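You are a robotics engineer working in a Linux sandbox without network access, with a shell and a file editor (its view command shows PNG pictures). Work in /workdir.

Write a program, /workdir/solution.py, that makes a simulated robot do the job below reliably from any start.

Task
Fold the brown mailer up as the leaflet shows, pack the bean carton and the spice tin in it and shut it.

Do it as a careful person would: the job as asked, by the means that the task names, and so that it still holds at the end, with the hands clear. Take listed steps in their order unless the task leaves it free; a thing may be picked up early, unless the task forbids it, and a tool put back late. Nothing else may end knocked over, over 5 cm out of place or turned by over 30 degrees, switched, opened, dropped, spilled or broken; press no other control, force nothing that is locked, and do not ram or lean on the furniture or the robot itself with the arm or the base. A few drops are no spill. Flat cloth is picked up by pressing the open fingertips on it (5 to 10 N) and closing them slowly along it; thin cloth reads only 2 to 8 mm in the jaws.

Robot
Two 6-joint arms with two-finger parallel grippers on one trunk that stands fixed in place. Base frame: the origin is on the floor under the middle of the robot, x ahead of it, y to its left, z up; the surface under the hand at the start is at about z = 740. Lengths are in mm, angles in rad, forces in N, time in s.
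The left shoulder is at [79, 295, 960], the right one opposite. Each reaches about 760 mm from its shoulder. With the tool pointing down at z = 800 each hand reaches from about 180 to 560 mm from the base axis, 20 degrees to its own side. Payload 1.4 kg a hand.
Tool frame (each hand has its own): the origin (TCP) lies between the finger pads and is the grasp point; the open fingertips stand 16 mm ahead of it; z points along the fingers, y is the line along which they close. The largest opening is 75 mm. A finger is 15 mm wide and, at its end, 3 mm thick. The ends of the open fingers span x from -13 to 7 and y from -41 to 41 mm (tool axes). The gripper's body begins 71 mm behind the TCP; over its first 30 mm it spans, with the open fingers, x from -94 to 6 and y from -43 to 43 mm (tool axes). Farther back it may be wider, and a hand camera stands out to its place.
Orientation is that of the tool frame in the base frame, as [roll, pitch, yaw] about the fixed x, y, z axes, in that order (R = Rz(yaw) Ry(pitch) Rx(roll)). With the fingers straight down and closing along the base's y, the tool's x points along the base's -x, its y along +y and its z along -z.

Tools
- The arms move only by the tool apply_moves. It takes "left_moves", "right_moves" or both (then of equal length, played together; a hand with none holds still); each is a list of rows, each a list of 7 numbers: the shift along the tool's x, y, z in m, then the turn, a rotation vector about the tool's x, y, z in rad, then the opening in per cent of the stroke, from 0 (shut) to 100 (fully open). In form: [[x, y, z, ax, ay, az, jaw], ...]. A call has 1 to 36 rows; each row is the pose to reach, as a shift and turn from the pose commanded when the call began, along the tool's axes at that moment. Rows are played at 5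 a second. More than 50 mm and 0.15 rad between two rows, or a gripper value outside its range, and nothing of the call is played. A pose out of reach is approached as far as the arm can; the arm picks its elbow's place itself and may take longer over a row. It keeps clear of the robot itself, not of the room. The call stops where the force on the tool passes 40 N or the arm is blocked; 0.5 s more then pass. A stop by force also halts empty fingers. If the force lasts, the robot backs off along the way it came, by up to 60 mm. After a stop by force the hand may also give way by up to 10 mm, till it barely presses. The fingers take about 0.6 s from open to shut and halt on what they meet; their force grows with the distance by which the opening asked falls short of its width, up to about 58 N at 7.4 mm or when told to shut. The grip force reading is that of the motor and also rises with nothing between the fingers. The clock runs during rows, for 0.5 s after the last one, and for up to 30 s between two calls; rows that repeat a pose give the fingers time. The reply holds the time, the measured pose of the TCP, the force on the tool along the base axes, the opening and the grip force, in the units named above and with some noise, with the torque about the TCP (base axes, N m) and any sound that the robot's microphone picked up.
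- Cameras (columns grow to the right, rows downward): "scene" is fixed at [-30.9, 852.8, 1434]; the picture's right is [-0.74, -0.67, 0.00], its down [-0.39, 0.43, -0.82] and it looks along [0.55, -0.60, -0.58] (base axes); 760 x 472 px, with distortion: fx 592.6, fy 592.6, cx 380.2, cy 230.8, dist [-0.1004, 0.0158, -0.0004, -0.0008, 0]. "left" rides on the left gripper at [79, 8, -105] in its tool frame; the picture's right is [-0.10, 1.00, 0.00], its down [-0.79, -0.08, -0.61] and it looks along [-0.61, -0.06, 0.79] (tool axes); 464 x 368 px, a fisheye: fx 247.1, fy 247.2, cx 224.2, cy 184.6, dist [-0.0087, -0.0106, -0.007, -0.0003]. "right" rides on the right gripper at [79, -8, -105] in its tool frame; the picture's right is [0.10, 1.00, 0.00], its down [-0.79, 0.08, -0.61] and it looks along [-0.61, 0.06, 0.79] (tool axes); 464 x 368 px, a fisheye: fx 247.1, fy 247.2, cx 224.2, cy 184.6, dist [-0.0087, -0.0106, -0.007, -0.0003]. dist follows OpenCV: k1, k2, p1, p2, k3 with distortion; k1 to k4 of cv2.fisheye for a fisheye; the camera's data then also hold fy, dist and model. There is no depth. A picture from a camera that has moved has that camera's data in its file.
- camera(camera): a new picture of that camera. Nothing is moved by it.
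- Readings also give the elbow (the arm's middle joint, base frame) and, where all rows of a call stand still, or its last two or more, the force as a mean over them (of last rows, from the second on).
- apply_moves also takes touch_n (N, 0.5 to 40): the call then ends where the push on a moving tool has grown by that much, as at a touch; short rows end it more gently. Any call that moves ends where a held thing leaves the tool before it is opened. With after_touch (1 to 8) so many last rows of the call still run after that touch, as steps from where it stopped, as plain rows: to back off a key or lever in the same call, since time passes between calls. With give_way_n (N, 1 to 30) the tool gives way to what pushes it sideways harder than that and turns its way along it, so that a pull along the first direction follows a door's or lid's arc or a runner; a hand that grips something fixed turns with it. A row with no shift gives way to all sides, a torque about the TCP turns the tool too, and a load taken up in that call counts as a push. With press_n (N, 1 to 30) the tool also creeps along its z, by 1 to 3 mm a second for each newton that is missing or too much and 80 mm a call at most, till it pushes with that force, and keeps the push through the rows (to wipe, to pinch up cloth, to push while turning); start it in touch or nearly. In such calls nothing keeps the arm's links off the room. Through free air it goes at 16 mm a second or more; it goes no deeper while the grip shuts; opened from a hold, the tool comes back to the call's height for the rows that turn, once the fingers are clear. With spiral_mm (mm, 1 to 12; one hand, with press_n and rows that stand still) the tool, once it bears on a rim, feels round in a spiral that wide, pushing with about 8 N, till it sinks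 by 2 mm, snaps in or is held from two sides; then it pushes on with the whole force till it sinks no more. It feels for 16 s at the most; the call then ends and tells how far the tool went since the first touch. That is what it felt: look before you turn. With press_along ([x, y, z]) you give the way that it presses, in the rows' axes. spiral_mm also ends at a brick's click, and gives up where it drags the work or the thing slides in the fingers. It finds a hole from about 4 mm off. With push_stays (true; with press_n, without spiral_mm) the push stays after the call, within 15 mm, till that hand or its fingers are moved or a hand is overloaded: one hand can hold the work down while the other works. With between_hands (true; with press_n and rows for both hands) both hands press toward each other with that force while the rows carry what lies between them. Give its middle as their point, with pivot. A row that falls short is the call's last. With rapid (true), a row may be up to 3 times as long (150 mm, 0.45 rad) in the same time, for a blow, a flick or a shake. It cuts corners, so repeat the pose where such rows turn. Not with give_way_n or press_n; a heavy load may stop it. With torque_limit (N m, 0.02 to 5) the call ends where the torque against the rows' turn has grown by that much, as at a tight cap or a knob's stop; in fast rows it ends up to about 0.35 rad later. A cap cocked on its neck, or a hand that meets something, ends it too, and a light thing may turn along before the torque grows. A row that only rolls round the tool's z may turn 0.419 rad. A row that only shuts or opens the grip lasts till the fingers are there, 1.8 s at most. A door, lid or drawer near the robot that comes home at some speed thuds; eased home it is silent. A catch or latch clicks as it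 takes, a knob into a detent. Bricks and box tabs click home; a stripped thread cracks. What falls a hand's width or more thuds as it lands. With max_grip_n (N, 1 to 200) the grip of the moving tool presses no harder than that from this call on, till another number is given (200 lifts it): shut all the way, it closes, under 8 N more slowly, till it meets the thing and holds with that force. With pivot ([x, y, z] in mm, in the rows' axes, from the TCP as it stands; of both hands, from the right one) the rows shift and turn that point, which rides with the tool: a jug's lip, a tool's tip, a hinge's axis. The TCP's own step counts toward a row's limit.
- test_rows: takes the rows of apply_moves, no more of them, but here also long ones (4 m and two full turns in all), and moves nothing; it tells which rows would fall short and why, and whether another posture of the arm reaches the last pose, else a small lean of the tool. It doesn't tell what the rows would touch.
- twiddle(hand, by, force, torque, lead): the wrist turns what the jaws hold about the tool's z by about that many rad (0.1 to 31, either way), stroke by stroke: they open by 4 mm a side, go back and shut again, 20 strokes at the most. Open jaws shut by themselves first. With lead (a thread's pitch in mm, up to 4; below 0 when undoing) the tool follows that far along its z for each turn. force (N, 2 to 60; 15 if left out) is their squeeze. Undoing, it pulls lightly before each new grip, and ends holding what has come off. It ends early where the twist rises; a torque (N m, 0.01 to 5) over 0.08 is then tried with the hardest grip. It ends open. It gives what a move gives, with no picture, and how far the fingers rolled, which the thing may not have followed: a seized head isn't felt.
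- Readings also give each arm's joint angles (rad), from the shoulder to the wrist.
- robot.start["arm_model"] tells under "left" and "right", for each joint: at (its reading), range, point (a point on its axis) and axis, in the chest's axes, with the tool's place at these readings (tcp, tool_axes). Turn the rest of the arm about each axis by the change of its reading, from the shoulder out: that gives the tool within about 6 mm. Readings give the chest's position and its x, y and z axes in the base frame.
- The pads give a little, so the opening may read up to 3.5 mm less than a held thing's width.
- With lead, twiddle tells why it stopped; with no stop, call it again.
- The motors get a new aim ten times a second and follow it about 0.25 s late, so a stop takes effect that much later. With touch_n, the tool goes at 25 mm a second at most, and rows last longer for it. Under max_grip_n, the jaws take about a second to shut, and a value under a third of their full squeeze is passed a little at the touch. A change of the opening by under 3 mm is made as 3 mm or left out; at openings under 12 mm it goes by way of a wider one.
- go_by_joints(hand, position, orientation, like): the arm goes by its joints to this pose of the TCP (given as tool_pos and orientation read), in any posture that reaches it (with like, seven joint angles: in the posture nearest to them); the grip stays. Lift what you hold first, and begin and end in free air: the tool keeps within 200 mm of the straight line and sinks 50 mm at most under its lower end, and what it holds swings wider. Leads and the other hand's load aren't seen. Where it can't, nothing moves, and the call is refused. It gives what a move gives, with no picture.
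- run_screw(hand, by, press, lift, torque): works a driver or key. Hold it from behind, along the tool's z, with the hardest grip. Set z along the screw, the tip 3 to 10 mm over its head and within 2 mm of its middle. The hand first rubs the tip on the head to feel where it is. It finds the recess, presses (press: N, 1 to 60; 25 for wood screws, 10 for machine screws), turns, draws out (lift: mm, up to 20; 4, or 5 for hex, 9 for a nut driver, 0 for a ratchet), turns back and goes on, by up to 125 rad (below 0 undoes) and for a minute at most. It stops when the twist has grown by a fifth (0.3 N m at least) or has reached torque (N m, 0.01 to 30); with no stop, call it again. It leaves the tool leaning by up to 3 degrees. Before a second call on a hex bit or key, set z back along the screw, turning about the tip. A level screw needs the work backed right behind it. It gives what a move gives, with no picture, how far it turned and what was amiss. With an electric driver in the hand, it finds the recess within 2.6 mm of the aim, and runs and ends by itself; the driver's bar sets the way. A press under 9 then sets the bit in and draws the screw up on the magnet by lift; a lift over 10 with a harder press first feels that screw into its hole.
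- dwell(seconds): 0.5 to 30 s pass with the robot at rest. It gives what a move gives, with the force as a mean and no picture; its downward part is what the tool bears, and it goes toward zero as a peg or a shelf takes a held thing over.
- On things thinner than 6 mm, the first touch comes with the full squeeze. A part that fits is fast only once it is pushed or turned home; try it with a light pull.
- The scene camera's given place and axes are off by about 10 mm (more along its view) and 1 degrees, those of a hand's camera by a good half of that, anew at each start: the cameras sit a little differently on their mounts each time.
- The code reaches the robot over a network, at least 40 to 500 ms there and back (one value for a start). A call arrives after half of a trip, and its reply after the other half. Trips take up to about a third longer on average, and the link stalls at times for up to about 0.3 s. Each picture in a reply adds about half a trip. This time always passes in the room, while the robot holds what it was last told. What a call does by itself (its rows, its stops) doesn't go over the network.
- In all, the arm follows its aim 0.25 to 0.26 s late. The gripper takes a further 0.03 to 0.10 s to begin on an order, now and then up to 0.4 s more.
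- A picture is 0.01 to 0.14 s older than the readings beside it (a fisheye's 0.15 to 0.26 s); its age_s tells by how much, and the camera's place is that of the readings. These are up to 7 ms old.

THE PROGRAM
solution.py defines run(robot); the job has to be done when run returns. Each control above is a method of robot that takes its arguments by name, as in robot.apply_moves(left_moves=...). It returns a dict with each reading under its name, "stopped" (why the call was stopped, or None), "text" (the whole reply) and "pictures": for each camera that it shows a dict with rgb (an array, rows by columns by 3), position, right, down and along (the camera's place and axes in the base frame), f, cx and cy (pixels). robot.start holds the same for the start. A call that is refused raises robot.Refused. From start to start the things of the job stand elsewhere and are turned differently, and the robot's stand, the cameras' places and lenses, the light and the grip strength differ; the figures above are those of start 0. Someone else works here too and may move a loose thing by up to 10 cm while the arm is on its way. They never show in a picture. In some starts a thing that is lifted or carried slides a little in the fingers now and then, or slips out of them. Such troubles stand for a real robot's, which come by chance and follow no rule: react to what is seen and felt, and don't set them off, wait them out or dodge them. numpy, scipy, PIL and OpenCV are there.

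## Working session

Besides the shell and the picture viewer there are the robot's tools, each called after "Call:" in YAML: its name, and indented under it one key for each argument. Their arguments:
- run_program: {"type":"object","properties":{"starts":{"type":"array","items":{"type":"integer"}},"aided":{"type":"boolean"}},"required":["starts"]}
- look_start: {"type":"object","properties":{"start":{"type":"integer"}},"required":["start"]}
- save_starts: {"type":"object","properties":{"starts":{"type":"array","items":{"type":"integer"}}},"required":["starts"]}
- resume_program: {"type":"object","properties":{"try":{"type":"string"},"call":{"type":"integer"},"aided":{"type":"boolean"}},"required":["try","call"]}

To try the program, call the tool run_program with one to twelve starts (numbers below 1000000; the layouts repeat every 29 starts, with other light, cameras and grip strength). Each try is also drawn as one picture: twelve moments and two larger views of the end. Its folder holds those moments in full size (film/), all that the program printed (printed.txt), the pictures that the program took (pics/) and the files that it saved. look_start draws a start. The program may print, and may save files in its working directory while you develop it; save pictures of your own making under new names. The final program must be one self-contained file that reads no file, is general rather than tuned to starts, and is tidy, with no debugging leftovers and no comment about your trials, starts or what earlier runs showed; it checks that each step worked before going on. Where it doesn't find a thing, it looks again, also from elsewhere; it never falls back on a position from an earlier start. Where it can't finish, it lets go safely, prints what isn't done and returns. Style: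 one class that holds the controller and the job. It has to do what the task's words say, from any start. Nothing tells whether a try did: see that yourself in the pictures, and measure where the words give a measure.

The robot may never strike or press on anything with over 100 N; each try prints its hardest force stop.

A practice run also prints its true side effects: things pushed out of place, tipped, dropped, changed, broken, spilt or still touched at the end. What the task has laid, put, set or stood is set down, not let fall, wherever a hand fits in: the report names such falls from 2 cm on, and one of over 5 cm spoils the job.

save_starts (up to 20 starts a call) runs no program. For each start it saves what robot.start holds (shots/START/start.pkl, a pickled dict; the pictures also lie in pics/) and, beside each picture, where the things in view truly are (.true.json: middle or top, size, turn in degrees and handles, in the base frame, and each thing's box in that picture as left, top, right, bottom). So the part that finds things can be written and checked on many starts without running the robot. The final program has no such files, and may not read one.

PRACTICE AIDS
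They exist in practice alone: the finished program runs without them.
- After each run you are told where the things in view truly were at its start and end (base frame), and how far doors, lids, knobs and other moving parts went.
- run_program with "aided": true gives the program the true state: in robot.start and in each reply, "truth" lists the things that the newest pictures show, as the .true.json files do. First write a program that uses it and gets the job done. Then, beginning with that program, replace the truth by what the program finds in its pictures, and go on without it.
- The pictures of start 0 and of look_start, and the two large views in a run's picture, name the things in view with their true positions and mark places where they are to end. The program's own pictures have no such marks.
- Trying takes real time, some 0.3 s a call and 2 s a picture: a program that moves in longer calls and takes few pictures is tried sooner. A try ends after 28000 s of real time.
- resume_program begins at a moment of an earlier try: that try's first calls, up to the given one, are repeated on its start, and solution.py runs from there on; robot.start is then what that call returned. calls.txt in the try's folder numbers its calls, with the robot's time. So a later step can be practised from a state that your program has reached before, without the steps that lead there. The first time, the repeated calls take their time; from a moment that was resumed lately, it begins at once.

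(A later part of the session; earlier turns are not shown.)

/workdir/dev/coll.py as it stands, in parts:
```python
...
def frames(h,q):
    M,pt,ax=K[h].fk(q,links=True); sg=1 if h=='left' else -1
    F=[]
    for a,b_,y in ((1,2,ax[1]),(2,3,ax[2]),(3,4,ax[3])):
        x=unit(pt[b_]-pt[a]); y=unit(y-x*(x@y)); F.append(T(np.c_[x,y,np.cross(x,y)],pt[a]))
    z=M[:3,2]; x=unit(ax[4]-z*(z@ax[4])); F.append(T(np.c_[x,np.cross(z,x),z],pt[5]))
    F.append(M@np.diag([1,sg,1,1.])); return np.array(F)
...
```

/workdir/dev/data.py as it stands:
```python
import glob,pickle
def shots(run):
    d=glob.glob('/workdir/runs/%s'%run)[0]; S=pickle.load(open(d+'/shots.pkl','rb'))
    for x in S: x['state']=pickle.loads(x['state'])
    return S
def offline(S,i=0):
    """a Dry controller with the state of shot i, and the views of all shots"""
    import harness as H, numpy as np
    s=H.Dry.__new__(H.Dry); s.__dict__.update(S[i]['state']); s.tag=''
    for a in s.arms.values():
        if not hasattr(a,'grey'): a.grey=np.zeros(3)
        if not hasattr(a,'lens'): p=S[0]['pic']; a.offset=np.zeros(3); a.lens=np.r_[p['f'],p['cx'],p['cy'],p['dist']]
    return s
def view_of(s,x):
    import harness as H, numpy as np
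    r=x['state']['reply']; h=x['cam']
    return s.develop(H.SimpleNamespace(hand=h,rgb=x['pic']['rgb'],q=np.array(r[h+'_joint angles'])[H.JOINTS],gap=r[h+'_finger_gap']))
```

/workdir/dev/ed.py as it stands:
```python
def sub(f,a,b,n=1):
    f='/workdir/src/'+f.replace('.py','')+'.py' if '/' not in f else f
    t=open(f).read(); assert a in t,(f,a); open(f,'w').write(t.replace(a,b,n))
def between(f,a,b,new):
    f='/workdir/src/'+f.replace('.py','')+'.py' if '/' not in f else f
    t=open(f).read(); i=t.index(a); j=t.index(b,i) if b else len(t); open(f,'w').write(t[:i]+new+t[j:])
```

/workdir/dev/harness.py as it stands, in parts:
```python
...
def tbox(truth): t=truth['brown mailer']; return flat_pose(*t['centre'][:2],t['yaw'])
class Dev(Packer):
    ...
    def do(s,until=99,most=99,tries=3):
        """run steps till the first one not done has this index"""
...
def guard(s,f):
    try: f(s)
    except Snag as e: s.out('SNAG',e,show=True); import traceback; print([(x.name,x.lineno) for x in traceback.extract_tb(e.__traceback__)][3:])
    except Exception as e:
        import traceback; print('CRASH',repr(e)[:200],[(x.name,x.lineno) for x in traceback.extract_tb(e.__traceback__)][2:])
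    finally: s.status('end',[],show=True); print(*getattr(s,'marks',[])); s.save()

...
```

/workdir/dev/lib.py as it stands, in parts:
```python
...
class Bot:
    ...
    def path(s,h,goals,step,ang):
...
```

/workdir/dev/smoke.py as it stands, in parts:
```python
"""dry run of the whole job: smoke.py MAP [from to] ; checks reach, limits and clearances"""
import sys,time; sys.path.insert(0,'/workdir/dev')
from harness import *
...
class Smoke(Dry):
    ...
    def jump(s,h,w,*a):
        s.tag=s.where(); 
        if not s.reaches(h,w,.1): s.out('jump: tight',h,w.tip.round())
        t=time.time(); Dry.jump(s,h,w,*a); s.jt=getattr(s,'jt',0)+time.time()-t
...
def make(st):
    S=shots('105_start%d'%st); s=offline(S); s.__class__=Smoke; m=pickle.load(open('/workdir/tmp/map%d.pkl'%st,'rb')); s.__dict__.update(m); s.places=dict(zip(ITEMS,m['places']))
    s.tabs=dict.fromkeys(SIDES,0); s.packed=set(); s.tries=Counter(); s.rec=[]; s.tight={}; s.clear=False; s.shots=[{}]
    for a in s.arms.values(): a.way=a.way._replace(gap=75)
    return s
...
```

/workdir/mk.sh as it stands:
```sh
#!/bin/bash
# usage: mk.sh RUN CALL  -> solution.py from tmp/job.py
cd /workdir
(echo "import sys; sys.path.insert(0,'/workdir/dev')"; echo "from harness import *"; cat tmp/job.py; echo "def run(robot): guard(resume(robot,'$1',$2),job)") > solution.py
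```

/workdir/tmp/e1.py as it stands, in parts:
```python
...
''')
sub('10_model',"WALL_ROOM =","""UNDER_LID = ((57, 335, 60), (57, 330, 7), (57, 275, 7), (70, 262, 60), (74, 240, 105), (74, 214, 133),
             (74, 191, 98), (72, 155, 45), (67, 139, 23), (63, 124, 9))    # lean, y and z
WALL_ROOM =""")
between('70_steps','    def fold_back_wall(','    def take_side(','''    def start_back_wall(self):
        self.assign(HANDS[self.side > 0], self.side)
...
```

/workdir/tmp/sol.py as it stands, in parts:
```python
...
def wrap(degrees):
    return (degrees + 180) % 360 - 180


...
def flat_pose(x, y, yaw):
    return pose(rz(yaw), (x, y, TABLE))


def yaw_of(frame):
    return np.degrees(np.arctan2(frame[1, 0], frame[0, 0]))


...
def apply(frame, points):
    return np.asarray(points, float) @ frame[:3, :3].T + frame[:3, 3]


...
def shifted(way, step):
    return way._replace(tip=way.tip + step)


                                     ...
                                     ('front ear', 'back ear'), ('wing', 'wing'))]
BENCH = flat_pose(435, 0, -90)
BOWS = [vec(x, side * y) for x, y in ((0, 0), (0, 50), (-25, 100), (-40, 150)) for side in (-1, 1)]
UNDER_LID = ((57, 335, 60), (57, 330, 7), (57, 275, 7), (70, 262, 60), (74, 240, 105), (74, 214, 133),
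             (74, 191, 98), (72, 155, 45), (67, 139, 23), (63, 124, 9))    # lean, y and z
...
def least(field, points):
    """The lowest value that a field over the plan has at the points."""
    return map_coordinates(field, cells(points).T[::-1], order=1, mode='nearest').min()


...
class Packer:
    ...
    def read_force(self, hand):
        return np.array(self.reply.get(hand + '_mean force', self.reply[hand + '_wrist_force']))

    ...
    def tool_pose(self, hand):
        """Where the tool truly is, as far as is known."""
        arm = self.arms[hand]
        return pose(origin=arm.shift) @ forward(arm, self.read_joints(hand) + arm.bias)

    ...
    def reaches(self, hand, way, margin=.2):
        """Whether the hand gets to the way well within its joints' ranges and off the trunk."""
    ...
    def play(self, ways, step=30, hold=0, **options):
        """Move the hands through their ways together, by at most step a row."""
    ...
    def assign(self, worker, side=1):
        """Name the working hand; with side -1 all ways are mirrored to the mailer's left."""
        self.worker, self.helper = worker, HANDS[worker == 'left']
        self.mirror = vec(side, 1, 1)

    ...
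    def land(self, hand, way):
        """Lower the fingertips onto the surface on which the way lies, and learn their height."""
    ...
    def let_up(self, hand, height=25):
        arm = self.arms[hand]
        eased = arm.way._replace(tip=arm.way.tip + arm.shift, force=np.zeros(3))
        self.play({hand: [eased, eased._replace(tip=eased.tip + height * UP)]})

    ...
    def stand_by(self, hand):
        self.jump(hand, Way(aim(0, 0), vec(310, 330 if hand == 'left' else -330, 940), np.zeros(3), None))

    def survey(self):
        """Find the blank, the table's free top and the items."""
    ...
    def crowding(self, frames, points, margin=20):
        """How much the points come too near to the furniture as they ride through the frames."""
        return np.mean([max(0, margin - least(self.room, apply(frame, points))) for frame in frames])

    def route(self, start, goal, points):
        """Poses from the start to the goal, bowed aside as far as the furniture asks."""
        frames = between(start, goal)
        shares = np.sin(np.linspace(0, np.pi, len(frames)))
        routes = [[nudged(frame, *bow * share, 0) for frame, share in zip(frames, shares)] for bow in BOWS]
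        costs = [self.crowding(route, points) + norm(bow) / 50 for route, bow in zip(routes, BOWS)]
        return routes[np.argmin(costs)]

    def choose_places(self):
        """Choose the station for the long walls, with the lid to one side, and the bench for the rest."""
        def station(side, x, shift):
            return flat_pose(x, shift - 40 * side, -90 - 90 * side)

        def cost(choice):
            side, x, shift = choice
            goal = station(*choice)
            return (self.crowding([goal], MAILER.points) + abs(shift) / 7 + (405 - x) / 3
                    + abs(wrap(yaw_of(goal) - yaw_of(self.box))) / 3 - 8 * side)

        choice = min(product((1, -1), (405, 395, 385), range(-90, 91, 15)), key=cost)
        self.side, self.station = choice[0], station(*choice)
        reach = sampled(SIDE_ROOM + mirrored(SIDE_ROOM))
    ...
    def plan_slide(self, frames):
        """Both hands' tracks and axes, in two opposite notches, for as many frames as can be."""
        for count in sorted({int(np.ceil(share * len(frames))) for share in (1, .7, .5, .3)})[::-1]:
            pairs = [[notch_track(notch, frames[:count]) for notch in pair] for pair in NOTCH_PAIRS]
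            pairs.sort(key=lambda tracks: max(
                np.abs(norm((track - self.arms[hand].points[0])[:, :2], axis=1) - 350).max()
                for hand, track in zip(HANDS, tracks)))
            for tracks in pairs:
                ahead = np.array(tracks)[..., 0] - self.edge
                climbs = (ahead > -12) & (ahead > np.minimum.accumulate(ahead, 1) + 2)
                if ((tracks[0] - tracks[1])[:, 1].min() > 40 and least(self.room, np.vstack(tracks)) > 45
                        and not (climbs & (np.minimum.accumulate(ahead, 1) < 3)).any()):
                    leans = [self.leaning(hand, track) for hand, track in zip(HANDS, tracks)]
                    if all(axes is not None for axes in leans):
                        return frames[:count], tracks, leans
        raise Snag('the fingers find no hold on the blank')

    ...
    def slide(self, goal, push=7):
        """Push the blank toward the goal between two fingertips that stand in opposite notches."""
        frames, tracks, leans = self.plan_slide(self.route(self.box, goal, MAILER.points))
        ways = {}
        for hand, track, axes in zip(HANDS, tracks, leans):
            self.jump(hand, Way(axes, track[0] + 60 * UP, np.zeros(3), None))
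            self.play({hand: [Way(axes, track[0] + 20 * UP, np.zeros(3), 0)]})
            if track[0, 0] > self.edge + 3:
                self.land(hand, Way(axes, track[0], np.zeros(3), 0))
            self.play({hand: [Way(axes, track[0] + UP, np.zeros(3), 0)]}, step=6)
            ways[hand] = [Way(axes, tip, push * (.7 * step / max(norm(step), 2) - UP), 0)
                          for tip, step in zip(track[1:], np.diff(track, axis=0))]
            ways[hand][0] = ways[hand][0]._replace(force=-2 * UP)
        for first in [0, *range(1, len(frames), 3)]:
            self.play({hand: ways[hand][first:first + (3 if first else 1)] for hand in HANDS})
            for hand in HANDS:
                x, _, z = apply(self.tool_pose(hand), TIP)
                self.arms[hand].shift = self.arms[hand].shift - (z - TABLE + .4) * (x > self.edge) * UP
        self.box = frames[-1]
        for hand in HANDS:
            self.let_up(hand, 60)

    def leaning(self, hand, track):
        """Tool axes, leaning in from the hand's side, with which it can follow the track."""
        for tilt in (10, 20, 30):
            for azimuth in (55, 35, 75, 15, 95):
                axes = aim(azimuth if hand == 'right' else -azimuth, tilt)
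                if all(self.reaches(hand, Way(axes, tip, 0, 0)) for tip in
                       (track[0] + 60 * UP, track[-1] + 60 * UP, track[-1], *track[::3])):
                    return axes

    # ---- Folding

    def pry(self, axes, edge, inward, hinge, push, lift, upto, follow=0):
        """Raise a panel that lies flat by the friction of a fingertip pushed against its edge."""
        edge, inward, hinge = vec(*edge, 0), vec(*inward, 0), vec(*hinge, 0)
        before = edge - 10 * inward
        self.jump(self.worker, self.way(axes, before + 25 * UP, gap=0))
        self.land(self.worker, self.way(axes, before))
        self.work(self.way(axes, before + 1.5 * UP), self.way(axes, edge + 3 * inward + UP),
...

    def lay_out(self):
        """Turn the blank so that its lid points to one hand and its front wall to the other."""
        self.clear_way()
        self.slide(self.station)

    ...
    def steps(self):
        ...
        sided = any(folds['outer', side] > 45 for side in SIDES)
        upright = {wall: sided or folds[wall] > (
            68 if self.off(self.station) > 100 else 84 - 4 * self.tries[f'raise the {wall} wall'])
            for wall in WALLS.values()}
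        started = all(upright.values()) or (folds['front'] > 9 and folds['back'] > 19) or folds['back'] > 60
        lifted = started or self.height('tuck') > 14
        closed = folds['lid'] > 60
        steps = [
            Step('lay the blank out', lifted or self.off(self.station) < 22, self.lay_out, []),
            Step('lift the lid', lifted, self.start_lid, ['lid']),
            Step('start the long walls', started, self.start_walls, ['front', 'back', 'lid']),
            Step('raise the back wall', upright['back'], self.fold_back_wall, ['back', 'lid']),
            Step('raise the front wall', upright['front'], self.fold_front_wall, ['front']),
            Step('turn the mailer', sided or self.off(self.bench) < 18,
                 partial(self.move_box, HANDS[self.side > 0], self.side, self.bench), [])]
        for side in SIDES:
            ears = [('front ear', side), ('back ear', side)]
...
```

View /workdir/tmp/m.png

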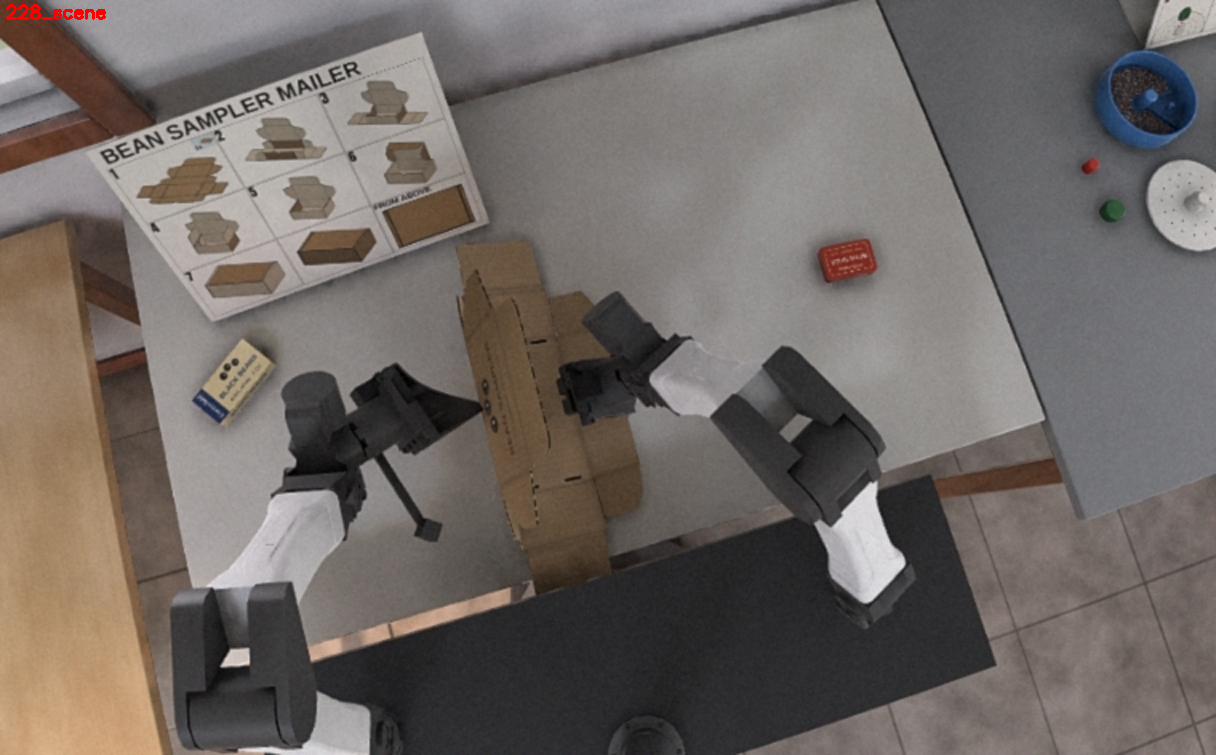

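```bash
cd /workdir; cat > tmp/e.py <<'EOF'
import sys; sys.path.insert(0,'/workdir/dev')
from ed import *
sub('45_plan',"""        def station(side, x, shift):
            return flat_pose(x, shift - 40 * side, -90 - 90 * side)

        def cost(choice):
            side, x, shift = choice
            goal = station(*choice)
            return (self.crowding([goal], MAILER.points) + abs(shift) / 7 + (405 - x) / 3
                    + abs(wrap(yaw_of(goal) - yaw_of(self.box))) / 3 - 8 * side)

        choice = min(product((1, -1), (405, 395, 385), range(-90, 91, 15)), key=cost)
""","""        def station(side, shift):
            return flat_pose(STATION, shift - 40 * side, -90 - 90 * side)

        def cost(choice):
            side, shift = choice
            goal = station(*choice)
            return (self.crowding([goal], MAILER.points) + abs(shift) / 7
                    + abs(wrap(yaw_of(goal) - yaw_of(self.box))) / 3 - 8 * side)

        choice = min(product((1, -1), range(-90, 91, 15)), key=cost)
""")
sub('10_model',"BENCH = flat_pose(435, 0, -90)\n","BENCH = flat_pose(435, 0, -90)\nSTATION = 410           # at this x, a side of the blank can rise past the robot's mounting plate\n")
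sub('70_steps',"lifted or self.off(self.station) < 22,","lifted or self.laid_out(),")
sub('70_steps',"""    def lay_out(self):""","""    def laid_out(self):
        return self.off(self.station) < 22 and self.box[0, 3] > STATION - 9

    def lay_out(self):""")
between('50_job','    def leaning(','    # ---- Folding','''    def leaning(self, hand, track):
        """Tool axes along the track, as steep as the reach allows: a slanted finger digs in."""
        reach = norm((track - self.arms[hand].points[0])[:, :2], axis=1)
        for more, azimuth in product((0, 6), (55, 35, 75, 15, 95)):
            leans = [aim(azimuth if hand == 'right' else -azimuth, tilt + more)
                     for tilt in np.interp(reach, [440, 570], [9, 30])]
            if all(self.reaches(hand, Way(leans[index], track[index] + height * UP, 0, 0)) for index, height
                   in [(0, 60), (-1, 60), (-1, 0), *product(range(0, len(track), 3), [0])]):
                return leans

''')
sub('50_job',"""        frames, tracks, leans = self.plan_slide(self.route(self.box, goal, MAILER.points))
        ways = {}
        for hand, track, axes in zip(HANDS, tracks, leans):
            self.jump(hand, Way(axes, track[0] + 60 * UP, np.zeros(3), None))
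            self.play({hand: [Way(axes, track[0] + 20 * UP, np.zeros(3), 0)]})
            if track[0, 0] > self.edge + 3:
                self.land(hand, Way(axes, track[0], np.zeros(3), 0))
            self.play({hand: [Way(axes, track[0] + UP, np.zeros(3), 0)]}, step=6)
            ways[hand] = [Way(axes, tip, push * (.7 * step / max(norm(step), 2) - UP), 0)
                          for tip, step in zip(track[1:], np.diff(track, axis=0))]
""","""        frames, tracks, leanings = self.plan_slide(self.route(self.box, goal, MAILER.points))
        ways = {}
        for hand, track, leans in zip(HANDS, tracks, leanings):
            first = Way(leans[0], track[0], np.zeros(3), 0)
            self.jump(hand, shifted(first, 60 * UP)._replace(gap=None))
            self.play({hand: [shifted(first, 20 * UP)]})
            if track[0, 0] > self.edge + 3:
                self.land(hand, first)
            self.play({hand: [shifted(first, UP)]}, step=6)
            ways[hand] = [Way(axes, tip, push * (.7 * step / max(norm(step), 2) - UP), 0)
                          for axes, tip, step in zip(leans[1:], track[1:], np.diff(track, axis=0))]
""")
sub('45_plan',"""                    leans = [self.leaning(hand, track) for hand, track in zip(HANDS, tracks)]
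                    if all(axes is not None for axes in leans):
                        return frames[:count], tracks, leans""","""                    leanings = [self.leaning(hand, track) for hand, track in zip(HANDS, tracks)]
                    if all(leanings):
                        return frames[:count], tracks, leanings""")
EOF
python3 tmp/e.py; cat > tmp/t.py <<'EOF'
import sys; sys.path.insert(0,'/workdir/dev')
from smoke import *
for st in (1,4,7,15,16,17,21,24,26,27,34,42):
    s=make(st); s.choose_places(); b=s.box; o=[]
    for k in range(4):
        if s.laid_out(): break
        fr,tr,le=s.plan_slide(s.route(s.box,s.station,MAILER.points)); s.box=fr[-1]
        o.append((len(fr),[(int(np.degrees(np.arccos(-l[0][2,2]))),int(np.degrees(np.arccos(-l[-1][2,2]))),int(np.degrees(np.arctan2(l[0][1,2],l[0][0,2])))) for l in le]))
    print(st,b[:2,3],int(yaw_of(b)),'->',s.station[:2,3],s.side,'room %.0f'%least(s.room,apply(s.station,MAILER.points)),s.bench[:2,3],int(yaw_of(s.bench)),o)
EOF
cd tmp; python3 t.py
```

```text
1 [ 498. -113.] 5 -> [410. -35.] -1 room 21 [435.   0.] -90 [(10, [(24, 10, -55), (8, 8, 75)])]
4 [308. -57.] -135 -> [ 410. -100.] 1 room 24 [430. -90.] -87 [(13, [(14, 36, -54), (8, 8, 54)])]
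7 [ 433. -119.] 37 -> [410.  40.] -1 room 11 [435.   0.] -90 [(13, [(11, 16, -54), (8, 8, 75)])]
15 [ 433. -170.] -78 -> [410. -40.] 1 room 21 [435.   0.] -90 [(27, [(8, 29, -54), (25, 8, 55)])]
16 [412.   1.] 153 -> [410. -40.] 1 room 120 [435.   0.] -90 [(8, [(8, 8, -75), (8, 9, 54)])]
17 [ 470. -206.] -112 -> [410. -40.] 1 room 61 [435.   0.] -90 [(18, [(20, 29, -55), (18, 8, 55)])]
21 [ 307. -118.] -76 -> [410. -40.] 1 room 36 [435.   0.] -87 [(9, [(8, 29, -54), (8, 8, 54)]), (19, [(8, 29, -54), (8, 8, 54)])]
24 [530. 114.] 139 -> [410. -40.] 1 room 142 [435.   0.] -90 [(15, [(8, 8, -75), (8, 9, 54)])]
26 [469. -80.] 155 -> [410. -40.] 1 room 83 [435.   0.] -90 [(8, [(8, 8, -75), (8, 9, 54)])]
27 [ 464. -163.] -89 -> [410. -40.] 1 room 31 [435.   0.] -90 [(24, [(8, 29, -54), (26, 8, 54)])]
34 [ 338. -138.] -113 -> [410. -85.] 1 room 22 [435.   0.] -90 [(18, [(8, 29, -35), (8, 8, 54)])]
42 [451. -58.] 146 -> [410. -40.] 1 room 108 [435.   0.] -90 [(10, [(8, 8, -75), (8, 9, 54)])]
```

```bash
cd /workdir; cat > /workdir/solution.py <<'EOF'
import sys; sys.path.insert(0,'/workdir/dev')
from harness import *
def job(s):
    s.survey(); s.do()
def run(robot): guard(Dev(robot), job)
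EOF
cp solution.py tmp/fresh.py
```

```text
(no output)
```

Call:
run_program:
  starts: [7,4,12]
  aided: true

```text
start 7: the program ran to its end; ended at 2097 s after 1029 calls; force stops 0; side effects: none; picture: runs/128_start7/film.png
truly, at the start (base frame, mm): brown mailer middle [434.0, -118.0, 741.0], turned 38.0 degrees; bean carton middle [415.0, 255.0, 751.0], turned -23.0 degrees; brown mailer inside top [432.0, -114.0, 743.0], turned 38.0 degrees; spice tin middle [481.0, -424.0, 749.0], turned 86.0 degrees; brown mailer lid middle [318.0, 32.0, 741.0], turned to -0.0 degrees (shut 90.0, open 0.0); brown mailer tuck flap middle [262.0, 103.0, 741.0], turned to -0.0 degrees (shut 90.0, open 0.0); brown mailer left lid wing middle [225.0, -40.0, 741.0], turned to 0.0 degrees (shut 90.0, open 0.0); brown mailer back wall middle [375.0, -42.0, 741.0], turned to -0.0 degrees (shut 90.0, open 0.0); brown mailer right lid wing middle [410.0, 104.0, 741.0], turned to 0.0 degrees (shut 90.0, open 0.0); brown mailer left back ear middle [276.0, -122.0, 741.0], turned to 0.0 degrees (shut 90.0, open 0.0); brown mailer right back ear middle [477.0, 35.0, 741.0], turned to 0.0 degrees (shut 90.0, open 0.0); brown mailer left outer wall middle [326.0, -202.0, 741.0], turned to 0.0 degrees (shut 90.0, open 0.0); brown mailer left wall top middle [296.0, -225.0, 741.0], turned to 0.0 degrees (shut 90.0, open 0.0); brown mailer right outer wall middle [543.0, -33.0, 741.0], turned to 0.0 degrees (shut 90.0, open 0.0); brown mailer left inner wall middle [267.0, -248.0, 741.0], turned to 0.0 degrees (shut 90.0, open 0.0); brown mailer left front ear middle [392.0, -270.0, 741.0], turned to -0.0 degrees (shut 90.0, open 0.0)
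truly, at the end (base frame, mm): brown mailer middle [433.0, 2.0, 741.0], turned -88.0 degrees; bean carton middle [440.0, 28.0, 754.0], turned -86.0 degrees; brown mailer inside top [437.0, 2.0, 743.0], turned -88.0 degrees; spice tin middle [429.0, -55.0, 752.0], turned -178.0 degrees; brown mailer tuck flap middle [488.0, 4.0, 959.0], turned to 5.7 degrees (shut 90.0, open 0.0); brown mailer right lid wing middle [472.0, -83.0, 869.0], turned to 103.3 degrees (shut 90.0, open 0.0); brown mailer right wall top middle [436.0, -98.0, 810.0], turned to 90.0 degrees (shut 90.0, open 0.0); brown mailer lid middle [493.0, 4.0, 869.0], turned to 1.7 degrees (shut 90.0, open 0.0); brown mailer right outer wall middle [437.0, -102.0, 776.0], turned to 89.6 degrees (shut 90.0, open 0.0); brown mailer right inner wall middle [436.0, -95.0, 776.0], turned to 89.4 degrees (shut 90.0, open 0.0); brown mailer left wall top middle [429.0, 102.0, 810.0], turned to 89.7 degrees (shut 90.0, open 0.0); brown mailer left lid wing middle [465.0, 89.0, 869.0], turned to 103.4 degrees (shut 90.0, open 0.0); brown mailer left outer wall middle [429.0, 105.0, 776.0], turned to 89.6 degrees (shut 90.0, open 0.0); brown mailer front wall middle [371.0, -1.0, 775.0], turned to 89.8 degrees (shut 90.0, open 0.0); brown mailer left inner wall middle [429.0, 98.0, 776.0], turned to 89.7 degrees (shut 90.0, open 0.0); brown mailer back wall middle [494.0, 4.0, 776.0], turned to 89.7 degrees (shut 90.0, open 0.0)
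truly, parts that move: brown mailer lid turns from 90 (shut) to 0 (open) degrees: -0 at the start, -28.7 to 48.2 on the way, 1.7 at the end; brown mailer tuck flap turns from 90 (shut) to 0 (open) degrees: -0 at the start, -8.6 to 75.5 on the way, 5.7 at the end; brown mailer left lid wing turns from 90 (shut) to 0 (open) degrees: 0 at the start, 0 to 172 on the way, 103.4 at the end; brown mailer back wall turns from 90 (shut) to 0 (open) degrees: -0 at the start, -0 to 149.5 on the way, 89.7 at the end; brown mailer right lid wing turns from 90 (shut) to 0 (open) degrees: 0 at the start, 0 to 172 on the way, 103.3 at the end; brown mailer left back ear turns from 90 (shut) to 0 (open) degrees: 0 at the start, -30.1 to 167.7 on the way, 89.5 at the end; brown mailer right back ear turns from 90 (shut) to 0 (open) degrees: 0 at the start, -30.1 to 157.7 on the way, 89.5 at the end; brown mailer left outer wall turns from 90 (shut) to 0 (open) degrees: 0 at the start, 0 to 91.3 on the way, 89.6 at the end
SNAG again and again: fold the flaps of the lid
[]
[1029] end | 433 2 741 -88 lid=2 tuck=6 wingL=103 back=90 wingR=103 bearL=90 bearR=90 outerL=90 topL=90 outerR=90 innerL=90 fearL=90 front=90 fearR=90 topR=90 innerR=89
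0:57 0:136 1:177 1:216 2:254 3:302 4:344 5:382 6:407 7:442 8:476 9:514 10:562 10:595 11:628 13:668 14:708 15:746 16:772 12:841 16:866 16:935 12:1004

start 4: the program ran to its end; ended at 477 s after 279 calls; force stops 4, the hardest at 47 N; side effects: none; picture: runs/128_start4/film.png
truly, at the start (base frame, mm): brown mailer middle [310.0, -58.0, 741.0], turned -135.0 degrees; bean carton middle [241.0, 250.0, 751.0], turned -81.0 degrees; brown mailer inside top [312.0, -61.0, 743.0], turned -135.0 degrees; spice tin middle [321.0, -505.0, 749.0], turned 67.0 degrees; brown mailer front wall middle [242.0, 10.0, 741.0], turned to 0.0 degrees (shut 90.0, open 0.0); brown mailer right back ear middle [285.0, -215.0, 741.0], turned to 0.0 degrees (shut 90.0, open 0.0); brown mailer right lid wing middle [360.0, -276.0, 741.0], turned to 0.0 degrees (shut 90.0, open 0.0); brown mailer left front ear middle [334.0, 99.0, 741.0], turned to -0.0 degrees (shut 90.0, open 0.0); brown mailer right outer wall middle [212.0, -155.0, 741.0], turned to 0.0 degrees (shut 90.0, open 0.0); brown mailer right wall top middle [185.0, -181.0, 741.0], turned to 0.0 degrees (shut 90.0, open 0.0); brown mailer left outer wall middle [407.0, 39.0, 741.0], turned to 0.0 degrees (shut 90.0, open 0.0); brown mailer right inner wall middle [159.0, -207.0, 741.0], turned to 0.0 degrees (shut 90.0, open 0.0); brown mailer back wall middle [377.0, -126.0, 741.0], turned to -0.0 degrees (shut 90.0, open 0.0); brown mailer lid middle [443.0, -192.0, 741.0], turned to -0.0 degrees (shut 90.0, open 0.0); brown mailer right front ear middle [153.0, -81.0, 741.0], turned to -0.0 degrees (shut 90.0, open 0.0); brown mailer left wall top middle [434.0, 65.0, 741.0], turned to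 0.0 degrees (shut 90.0, open 0.0)
truly, at the end (base frame, mm): brown mailer middle [331.0, -116.0, 742.0], turned -148.0 degrees; bean carton middle [241.0, 250.0, 751.0], turned -81.0 degrees; brown mailer inside top [333.0, -119.0, 743.0], turned -148.0 degrees; spice tin middle [295.0, -586.0, 749.0], turned 38.0 degrees; brown mailer right back ear middle [272.0, -263.0, 742.0], turned to 0.0 degrees (shut 90.0, open 0.0); brown mailer right lid wing middle [332.0, -339.0, 742.0], turned to 0.0 degrees (shut 90.0, open 0.0); brown mailer right outer wall middle [214.0, -188.0, 742.0], turned to -0.0 degrees (shut 90.0, open 0.0); brown mailer right wall top middle [182.0, -208.0, 742.0], turned to 0.0 degrees (shut 90.0, open 0.0); brown mailer back wall middle [381.0, -197.0, 742.0], turned to -0.0 degrees (shut 90.0, open 0.0); brown mailer right inner wall middle [151.0, -227.0, 742.0], turned to 0.0 degrees (shut 90.0, open 0.0); brown mailer lid middle [431.0, -276.0, 742.0], turned to 0.0 degrees (shut 90.0, open 0.0); leaflet middle [602.0, 270.0, 873.0], turned -74.0 degrees; brown mailer tuck flap middle [479.0, -353.0, 741.0], turned to 0.0 degrees (shut 90.0, open 0.0); brown mailer right front ear middle [173.0, -103.0, 742.0], turned to 0.0 degrees (shut 90.0, open 0.0); brown mailer front wall middle [280.0, -35.0, 742.0], turned to 0.0 degrees (shut 90.0, open 0.0); brown mailer left front ear middle [389.0, 32.0, 742.0], turned to 0.1 degrees (shut 90.0, open 0.0)
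truly, parts that move: brown mailer front wall turns from 90 (shut) to 0 (open) degrees: 0 at the start, 0 to 0 on the way, 0 at the end; brown mailer right back ear turns from 90 (shut) to 0 (open) degrees: 0 at the start, 0 to 0 on the way, 0 at the end; brown mailer right lid wing turns from 90 (shut) to 0 (open) degrees: 0 at the start, 0 to 0 on the way, 0 at the end; brown mailer left front ear turns from 90 (shut) to 0 (open) degrees: -0 at the start, -0 to 0.1 on the way, 0.1 at the end; brown mailer right outer wall turns from 90 (shut) to 0 (open) degrees: 0 at the start, 0 to 0 on the way, -0 at the end; brown mailer right wall top turns from 90 (shut) to 0 (open) degrees: 0 at the start, 0 to 0 on the way, 0 at the end; brown mailer left outer wall turns from 90 (shut) to 0 (open) degrees: 0 at the start, 0 to 0 on the way, -0 at the end; brown mailer right inner wall turns from 90 (shut) to 0 (open) degrees: 0 at the start, 0 to 0 on the way, 0 at the end
Trouble: the spice tin has slipped from the fingers
Trouble: stopped in row 3 (left hand): the force on the tool passed its limit at 44 N (the readings are from after the stop); the commanded pose is now the measured one
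Trouble: stopped in row 4 (left hand): the force on the tool passed its limit at 45 N (the readings are from after the stop); the commanded pose is now the measured one
Trouble: stopped in row 4 (left hand): the force on the tool passed its limit at 47 N (the readings are from after the stop); the commanded pose is now the measured one
Trouble: stopped in row 4 (left hand): the force on the tool passed its limit at 45 N (the readings are from after the stop); the commanded pose is now the measured one
SNAG again and again: lay the blank out
[]
[279] end | 331 -116 742 -148 
0:57 0:95 0:163 0:202 0:241

start 12: the program ran to its end; ended at 1440 s after 665 calls; force stops 2, the hardest at 43 N; side effects: none; picture: runs/128_start12/film.png
truly, at the start (base frame, mm): brown mailer middle [376.0, -12.0, 741.0], turned -94.0 degrees; bean carton middle [499.0, 350.0, 751.0], turned -21.0 degrees; brown mailer inside top [380.0, -13.0, 743.0], turned -94.0 degrees; spice tin middle [559.0, -252.0, 749.0], turned -167.0 degrees; brown mailer right inner wall middle [361.0, -223.0, 741.0], turned to 0.0 degrees (shut 90.0, open 0.0); brown mailer right wall top middle [364.0, -187.0, 741.0], turned to 0.0 degrees (shut 90.0, open 0.0); brown mailer right outer wall middle [367.0, -149.0, 741.0], turned to 0.0 degrees (shut 90.0, open 0.0); brown mailer right front ear middle [273.0, -133.0, 741.0], turned to -0.0 degrees (shut 90.0, open 0.0); brown mailer left inner wall middle [391.0, 199.0, 741.0], turned to 0.0 degrees (shut 90.0, open 0.0); brown mailer right back ear middle [461.0, -146.0, 741.0], turned to 0.0 degrees (shut 90.0, open 0.0); brown mailer left wall top middle [388.0, 162.0, 741.0], turned to 0.0 degrees (shut 90.0, open 0.0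); brown mailer left front ear middle [291.0, 122.0, 741.0], turned to -0.0 degrees (shut 90.0, open 0.0)
truly, at the end (base frame, mm): brown mailer middle [461.0, -6.0, 741.0], turned -89.0 degrees; bean carton middle [558.0, 406.0, 751.0], turned -51.0 degrees; brown mailer inside top [465.0, -5.0, 743.0], turned -89.0 degrees; spice tin middle [560.0, -405.0, 749.0], turned -137.0 degrees; brown mailer tuck flap middle [528.0, -4.0, 960.0], turned to -1.1 degrees (shut 90.0, open 0.0); brown mailer right lid wing middle [527.0, -122.0, 870.0], turned to -0.0 degrees (shut 90.0, open 0.0); brown mailer right wall top middle [463.0, -106.0, 810.0], turned to 80.7 degrees (shut 90.0, open 0.0); brown mailer lid middle [524.0, -4.0, 869.0], turned to -1.4 degrees (shut 90.0, open 0.0); brown mailer right inner wall middle [463.0, -102.0, 777.0], turned to 98.6 degrees (shut 90.0, open 0.0); brown mailer right outer wall middle [463.0, -109.0, 776.0], turned to 89.7 degrees (shut 90.0, open 0.0); brown mailer left wall top middle [458.0, 95.0, 810.0], turned to 81.2 degrees (shut 90.0, open 0.0); brown mailer left lid wing middle [522.0, 113.0, 870.0], turned to -0.0 degrees (shut 90.0, open 0.0); brown mailer front wall middle [399.0, -7.0, 775.0], turned to 89.4 degrees (shut 90.0, open 0.0); brown mailer left outer wall middle [458.0, 98.0, 776.0], turned to 89.7 degrees (shut 90.0, open 0.0); brown mailer left inner wall middle [459.0, 91.0, 777.0], turned to 98.1 degrees (shut 90.0, open 0.0); brown mailer back wall middle [522.0, -4.0, 776.0], turned to 89.6 degrees (shut 90.0, open 0.0)
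truly, parts that move: brown mailer right inner wall turns from 90 (shut) to 0 (open) degrees: 0 at the start, -0.8 to 106.9 on the way, 98.6 at the end; brown mailer right wall top turns from 90 (shut) to 0 (open) degrees: 0 at the start, -0.1 to 99.5 on the way, 80.7 at the end; brown mailer right outer wall turns from 90 (shut) to 0 (open) degrees: 0 at the start, 0 to 90.3 on the way, 89.7 at the end; brown mailer right front ear turns from 90 (shut) to 0 (open) degrees: -0 at the start, -37.4 to 151.4 on the way, 89.6 at the end; brown mailer left inner wall turns from 90 (shut) to 0 (open) degrees: 0 at the start, 0 to 120.7 on the way, 98.1 at the end; brown mailer right back ear turns from 90 (shut) to 0 (open) degrees: 0 at the start, -28.9 to 161 on the way, 89.6 at the end; brown mailer left wall top turns from 90 (shut) to 0 (open) degrees: 0 at the start, 0 to 83.7 on the way, 81.2 at the end; brown mailer left front ear turns from 90 (shut) to 0 (open) degrees: -0 at the start, -37.4 to 148.6 on the way, 89.6 at the end
Trouble: stopped in row 3 (left hand): the force on the tool passed its limit at 43 N (the readings are from after the stop); the commanded pose is now the measured one
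Trouble: stopped in row 1 (right hand): the force on the tool passed its limit at 40 N (the readings are from after the stop); the commanded pose is now the measured one
SNAG again and again: lift the right wall
[]
[665] end | 461 -6 741 -89 innerR=99 topR=81 outerR=90 fearR=90 innerL=98 bearR=90 topL=81 fearL=90 front=89 back=90 outerL=90 bearL=90 lid=-1 tuck=-1
0:57 0:142 1:180 2:219 3:265 4:309 5:345 6:370 7:404 8:438 9:471 10:515 10:549 11:585 10:631
```

```bash
cd /workdir; cat > tr.sh <<'EOF'
#!/bin/bash
# tr.sh RUN FROM TO : trace between call numbers
awk -v a=$2 -v b=$3 '{ if (match($0,/\[[0-9]+\]/)) n=substr($0,RSTART+1,RLENGTH-2)+0; if (n>=a && n<=b) print }' /workdir/runs/$1*/trace.txt | grep -v -e 'inspect:' -e 'stand_by:' | cut -c1-${4:-160}
EOF
chmod +x tr.sh; ./tr.sh 128_start4 57 190 | grep -v -e 'J4 lim'
```

```text
== 0 lay the blank out [57]
[58] pick:1333 r(310 326 59.7) F(1 -0 2) g75.1/0 | 
[59] pick:1334 r(309 327 59.7) F(-0 0 1) g75.1/0 | 
[62] pick:1343 r(308 321 33.7) F(-1 0 3) g75.1/0 | 
   land right 1.3 [-2.  1. 11.]
[69] pick:1345 r(307 322 4.1) F(-1 -0 -2) g75.1/0 | 
[70] pick:1346 r(306 321 5.1) F(-0 1 -1) g49.4/17 | 
[71] pick:1347 r(306 321 25.6) F(0 1 -1) g50.0/0 | 
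  [72] ['stopped in row 1 (right hand): the held thing left the tool; the commanded pose is now the measured one']
[73] set_down:1360 r(379 396 24.2) F(-1 -3 1) | 
SNAG the spice tin has slipped from the fingers lay_out:1517 clear_way:1078 park:1090 set_down:1361 make_sure:1356
[74] withdraw:837 r(379 392 23.6) F(-1 -3 0) | 
[75] withdraw:838 r(389 396 87.0) F(-0 1 -2) | 
[76] withdraw:837 l(-266 -276 197.3) F(1 -0 -0) g75.1/0 | 
[77] withdraw:838 l(-269 -278 262.2) F(1 -0 -1) g75.1/0 | 
[95] track | 
== 0 lay the blank out [95]
[96] look_around:948 r(189 199 220.3) F(1 -1 1) g74.5/0 | 
[99] look_around:948 r(123 259 270.6) F(1 -0 -0) g74.5/0 | 
[102] look_around:948 r(142 136 159.4) F(-1 1 -0) g74.5/0 | 
[106] pick:1333 r(309 323 56.6) F(-0 -1 1) g74.5/0 | 
[107] pick:1334 r(309 324 56.6) F(-0 -0 1) g74.5/0 | 
[110] pick:1343 r(311 318 31.2) F(-1 -1 2) g74.5/0 | 
   land right 1.1 [ 1.  2. 12.]
[115] pick:1345 r(312 320 2.6) F(-0 -0 -1) g74.5/0 | 
[116] pick:1346 r(312 320 3.5) F(-0 1 -1) g49.7/12 | 
[117] pick:1347 r(312 322 24.3) F(-0 0 -2) g49.7/12 | 
[118] set_down:1360 r(381 364 24.2) F(0 -3 -0) g49.7/12 | 
[119] set_down:1362 r(382 365 3.3) F(1 -1 7) g49.7/12 | 
[120] set_down:1363 r(383 367 2.0) F(-0 -0 2) g74.8/0 | 
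[121] set_down:1364 r(381 368 69.3) F(1 0 -0) g74.8/0 | 
[122] slide:1117 l(-172 -83 58.5) F(0 -1 2) g75.1/0 | 
[123] slide:1118 l(-170 -86 18.5) F(-0 -0 1) | 
   land left 0.9 [-2.  1. 10.]
[130] slide:1121 l(-170 -82 1.3) F(-1 0 -2) | 
[131] slide:1117 r(140 143 59.7) F(-2 1 -0) g74.8/0 | 
[132] slide:1118 r(145 139 19.7) F(0 0 1) | 
   land right 2.3 [ 1.  1. 16.]
[138] slide:1121 r(143 143 0.6) F(-2 1 -1) | 
[139] slide:1126 l(-165 -75 -0.0) F(0 -4 6) r(129 138 -0.3) F(3 0 1) | 
[140] slide:1126 l(-160 -5 -0.4) F(-0 -11 13) r(163 159 -0.6) F(-1 0 0) | 332 -93 742 -146 
  [141] ['stopped in row 3 (left hand): the force on the tool passed its limit at 44 N (the readings are from after the stop); the commanded']
[141] slide:1126 l(-160 -6 -0.1) F(-1 3 6) r(176 161 -0.2) F(1 -2 1) | 325 -104 742 -144 
SNAG stopped in row 3 (left hand): the force on the tool passed its limit at 44 N (the readings lay_out:1518 slide:1126
[142] withdraw:837 r(179 158 -0.0) F(-0 -0 0) | 
[143] withdraw:838 r(181 163 62.3) F(-1 -0 -2) | 
[144] withdraw:837 l(-160 -6 -0.3) F(1 -5 6) | 
[145] withdraw:838 l(-163 -12 61.7) F(0 1 -1) | 
[163] track | 
== 0 lay the blank out [163]
[164] slide:1117 l(-173 -77 57.6) F(2 -3 -0) g75.1/0 | 
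[165] slide:1118 l(-172 -79 17.4) F(0 -0 1) | 
   land left 0.2 [-3.  3. 12.]
[170] slide:1121 l(-171 -75 0.8) F(1 -2 0) | 
[171] slide:1117 r(145 145 58.9) F(-0 0 0) g75.1/0 | 
[172] slide:1118 r(147 143 18.6) F(0 0 1) | 
   land right 1.9 [-2.  2. 22.]
[178] slide:1121 r(144 146 1.5) F(0 -1 -2) | 
[179] slide:1126 l(-169 -74 -0.5) F(-1 -4 9) r(129 140 0.5) F(2 -2 1) | 
  [180] ['stopped in row 4 (left hand): the force on the tool passed its limit at 45 N (the readings are from after the stop); the commanded']
[180] slide:1126 l(-170 -73 0.3) F(-2 1 5) r(161 159 0.8) F(2 1 -0) | 
SNAG stopped in row 4 (left hand): the force on the tool passed its limit at 45 N (the readings lay_out:1518 slide:1126
[181] withdraw:837 r(164 155 1.3) F(-0 0 -1) | 
[182] withdraw:838 r(162 162 67.5) F(-0 -0 -1) | 
[183] withdraw:837 l(-170 -74 -0.8) F(-2 2 8) | 
[184] withdraw:838 l(-167 -80 62.2) F(-0 -0 -1) | 
```

```bash
cd /workdir; cat > tmp/job.py <<'EOF'
def job(s):
    s.verbose=True; s.clear=False
    s.stand_by('left')
    h='right'; A=aim(30,10); p=s.box[:3,3]+vec(30,-30,3)
    s.jump(h,Way(A,p+40*UP,np.zeros(3),0)); s.land(h,Way(A,p,np.zeros(3),0))
    for k in range(0,7):
        s.play({h:[Way(A,p+vec(0,-10*k,0),vec(0,-4*(k>0),-8),0)]},hold=1)
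    s.let_up(h,40)
    p=vec(420,-470,740); A=aim(-20,10)
    s.jump(h,Way(A,p+40*UP,np.zeros(3),0)); s.land(h,Way(A,p,np.zeros(3),0))
    s.box=flat_pose(*p[:2],0); s.assign(h)
    for k in range(0,7):
        s.play({h:[Way(A,p+vec(0,-10*k,0),vec(0,0,-12),0)]},hold=1)
    s.let_up(h,40)
EOF
./mk.sh 128_start4 163
```

```text
(no output)
```

Call:
resume_program:
  try: "128_start4"
  call: 163
  aided: true

```text
start 4: the program ran to its end; ended at 336 s after 28 calls; force stops 1, the hardest at 44 N; side effects: none; picture: runs/129_start4/film.png
truly, at the start (base frame, mm): brown mailer middle [310.0, -58.0, 741.0], turned -135.0 degrees; bean carton middle [241.0, 250.0, 751.0], turned -81.0 degrees; brown mailer inside top [312.0, -61.0, 743.0], turned -135.0 degrees; spice tin middle [321.0, -505.0, 749.0], turned 67.0 degrees; brown mailer front wall middle [242.0, 10.0, 741.0], turned to 0.0 degrees (shut 90.0, open 0.0); brown mailer right back ear middle [285.0, -215.0, 741.0], turned to 0.0 degrees (shut 90.0, open 0.0); brown mailer right lid wing middle [360.0, -276.0, 741.0], turned to 0.0 degrees (shut 90.0, open 0.0); brown mailer left front ear middle [334.0, 99.0, 741.0], turned to -0.0 degrees (shut 90.0, open 0.0); brown mailer right outer wall middle [212.0, -155.0, 741.0], turned to 0.0 degrees (shut 90.0, open 0.0); brown mailer right wall top middle [185.0, -181.0, 741.0], turned to 0.0 degrees (shut 90.0, open 0.0); brown mailer left outer wall middle [407.0, 39.0, 741.0], turned to 0.0 degrees (shut 90.0, open 0.0); brown mailer right inner wall middle [159.0, -207.0, 741.0], turned to 0.0 degrees (shut 90.0, open 0.0); brown mailer back wall middle [377.0, -126.0, 741.0], turned to -0.0 degrees (shut 90.0, open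 0.0); brown mailer lid middle [443.0, -192.0, 741.0], turned to -0.0 degrees (shut 90.0, open 0.0); brown mailer right front ear middle [153.0, -81.0, 741.0], turned to -0.0 degrees (shut 90.0, open 0.0); brown mailer left wall top middle [434.0, 65.0, 741.0], turned to 0.0 degrees (shut 90.0, open 0.0)
truly, at the end (base frame, mm): brown mailer middle [329.0, -138.0, 742.0], turned -144.0 degrees; bean carton middle [241.0, 250.0, 751.0], turned -81.0 degrees; brown mailer inside top [331.0, -141.0, 743.0], turned -144.0 degrees; spice tin middle [295.0, -586.0, 749.0], turned 38.0 degrees; brown mailer tuck flap middle [493.0, -365.0, 742.0], turned to 0.0 degrees (shut 90.0, open 0.0); brown mailer right lid wing middle [345.0, -361.0, 742.0], turned to 0.0 degrees (shut 90.0, open 0.0); brown mailer lid middle [440.0, -292.0, 742.0], turned to -0.0 degrees (shut 90.0, open 0.0); brown mailer right back ear middle [281.0, -289.0, 742.0], turned to 0.0 degrees (shut 90.0, open 0.0); leaflet middle [602.0, 270.0, 873.0], turned -74.0 degrees; brown mailer back wall middle [385.0, -216.0, 742.0], turned to 0.0 degrees (shut 90.0, open 0.0); brown mailer left lid wing middle [535.0, -223.0, 742.0], turned to 0.0 degrees (shut 90.0, open 0.0); brown mailer right outer wall middle [217.0, -219.0, 741.0], turned to -0.0 degrees (shut 90.0, open 0.0); brown mailer right wall top middle [187.0, -241.0, 741.0], turned to 0.0 degrees (shut 90.0, open 0.0); brown mailer right inner wall middle [157.0, -262.0, 742.0], turned to 0.0 degrees (shut 90.0, open 0.0); brown mailer left front ear middle [377.0, 13.0, 742.0], turned to 0.1 degrees (shut 90.0, open 0.0); brown mailer left back ear middle [487.0, -140.0, 742.0], turned to 0.0 degrees (shut 90.0, open 0.0)
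truly, parts that move: brown mailer front wall turns from 90 (shut) to 0 (open) degrees: 0 at the start, 0 to 0 on the way, 0 at the end; brown mailer right back ear turns from 90 (shut) to 0 (open) degrees: 0 at the start, 0 to 0 on the way, 0 at the end; brown mailer right lid wing turns from 90 (shut) to 0 (open) degrees: 0 at the start, 0 to 0 on the way, 0 at the end; brown mailer left front ear turns from 90 (shut) to 0 (open) degrees: -0 at the start, -0 to 0.1 on the way, 0.1 at the end; brown mailer right outer wall turns from 90 (shut) to 0 (open) degrees: 0 at the start, 0 to 0 on the way, -0 at the end; brown mailer right wall top turns from 90 (shut) to 0 (open) degrees: 0 at the start, 0 to 0 on the way, 0 at the end; brown mailer left outer wall turns from 90 (shut) to 0 (open) degrees: 0 at the start, 0 to 0 on the way, 0 at the end; brown mailer right inner wall turns from 90 (shut) to 0 (open) degrees: 0 at the start, 0 to 0 on the way, 0 at the end
[164] stand_by:954 l(-241 -362 193.2) F(0 -0 1) g75.1/0 | 
[165] job:7 r(-4 41 39.7) F(-2 0 0) | 
   land right 2.9 [-1. -0. 11.]
[170] job:9 r(-3 43 1.4) F(2 -2 17) | 325 -104 741 -144 
[171] job:9 r(2 48 1.7) F(-4 -4 11) | 326 -107 741 -144 
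[172] job:9 r(4 56 1.8) F(-2 -3 10) | 326 -113 741 -144 
[173] job:9 r(7 61 1.9) F(-4 -5 13) | 327 -117 741 -144 
[174] job:9 r(11 69 1.6) F(-2 -3 13) | 328 -124 741 -144 
[175] job:9 r(17 79 2.0) F(-3 -3 11) | 328 -131 742 -144 
[176] job:9 r(21 86 1.7) F(-4 -3 10) | 329 -137 742 -144 
[177] job:10 r(28 87 41.6) F(-1 -0 -2) | 329 -138 742 -144 
[178] job:12 r(139 353 40.2) F(2 -3 -0) | 
   land right 2.7 [ 1. -0.  8.]
[184] job:15 r(-4 -3 -1.3) F(2 -0 15) | 
[185] job:15 r(-5 -5 -1.0) F(-1 3 10) | 
[186] job:15 r(-5 -6 -1.4) F(-1 5 8) | 
[187] job:15 r(-5 -7 -1.1) F(0 8 8) | 
[188] job:15 r(-7 -11 -1.3) F(-0 8 10) | 
[189] job:15 r(-7 -17 -1.1) F(-1 9 10) | 
[190] job:15 r(-9 -25 -1.2) F(-1 9 10) | 
[191] job:16 r(-2 -58 40.4) F(-0 -0 -1) | 
[191] end | 329 -138 742 -144 
0:57 0:95 0:163
```

```bash
cd /workdir; cat > tmp/job.py <<'EOF'
def job(s):
    s.clear=False
    h='right'; s.stand_by('left'); p=s.box[:3,3]+vec(30,-30,3)
    A=aim(20,10)
    s.jump(h,Way(A,p+40*UP,np.zeros(3),0)); s.land(h,Way(A,p,np.zeros(3),0))
    for N,d,step in ((8,(1,0),14),(8,(0,1),14),(16,(-1,0),14),(16,(0,-1),4),(4,(.7,.7),14),(8,(-.7,-.7),4)):
        d=vec(*d,0); F=N*(.4*d-UP)
        s.play({h:[Way(A,p+10*d,F,0)]},hold=1); a=inv(tbox(s.truth))@s.tool_pose(h); t0=apply(s.tool_pose(h),TIP)
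        p=p+70*d
        s.play({h:[Way(A,p,F,0)]},hold=1,step=step); b=inv(tbox(s.truth))@s.tool_pose(h)
        print(N,d,step,'moved %.0f slip %.1f'%(norm(apply(s.tool_pose(h),TIP)-t0),norm(apply(a,TIP)-apply(b,TIP))),s.read_force(h))
    s.let_up(h,40)
EOF
./mk.sh 128_start12 57
```

```text
(no output)
```

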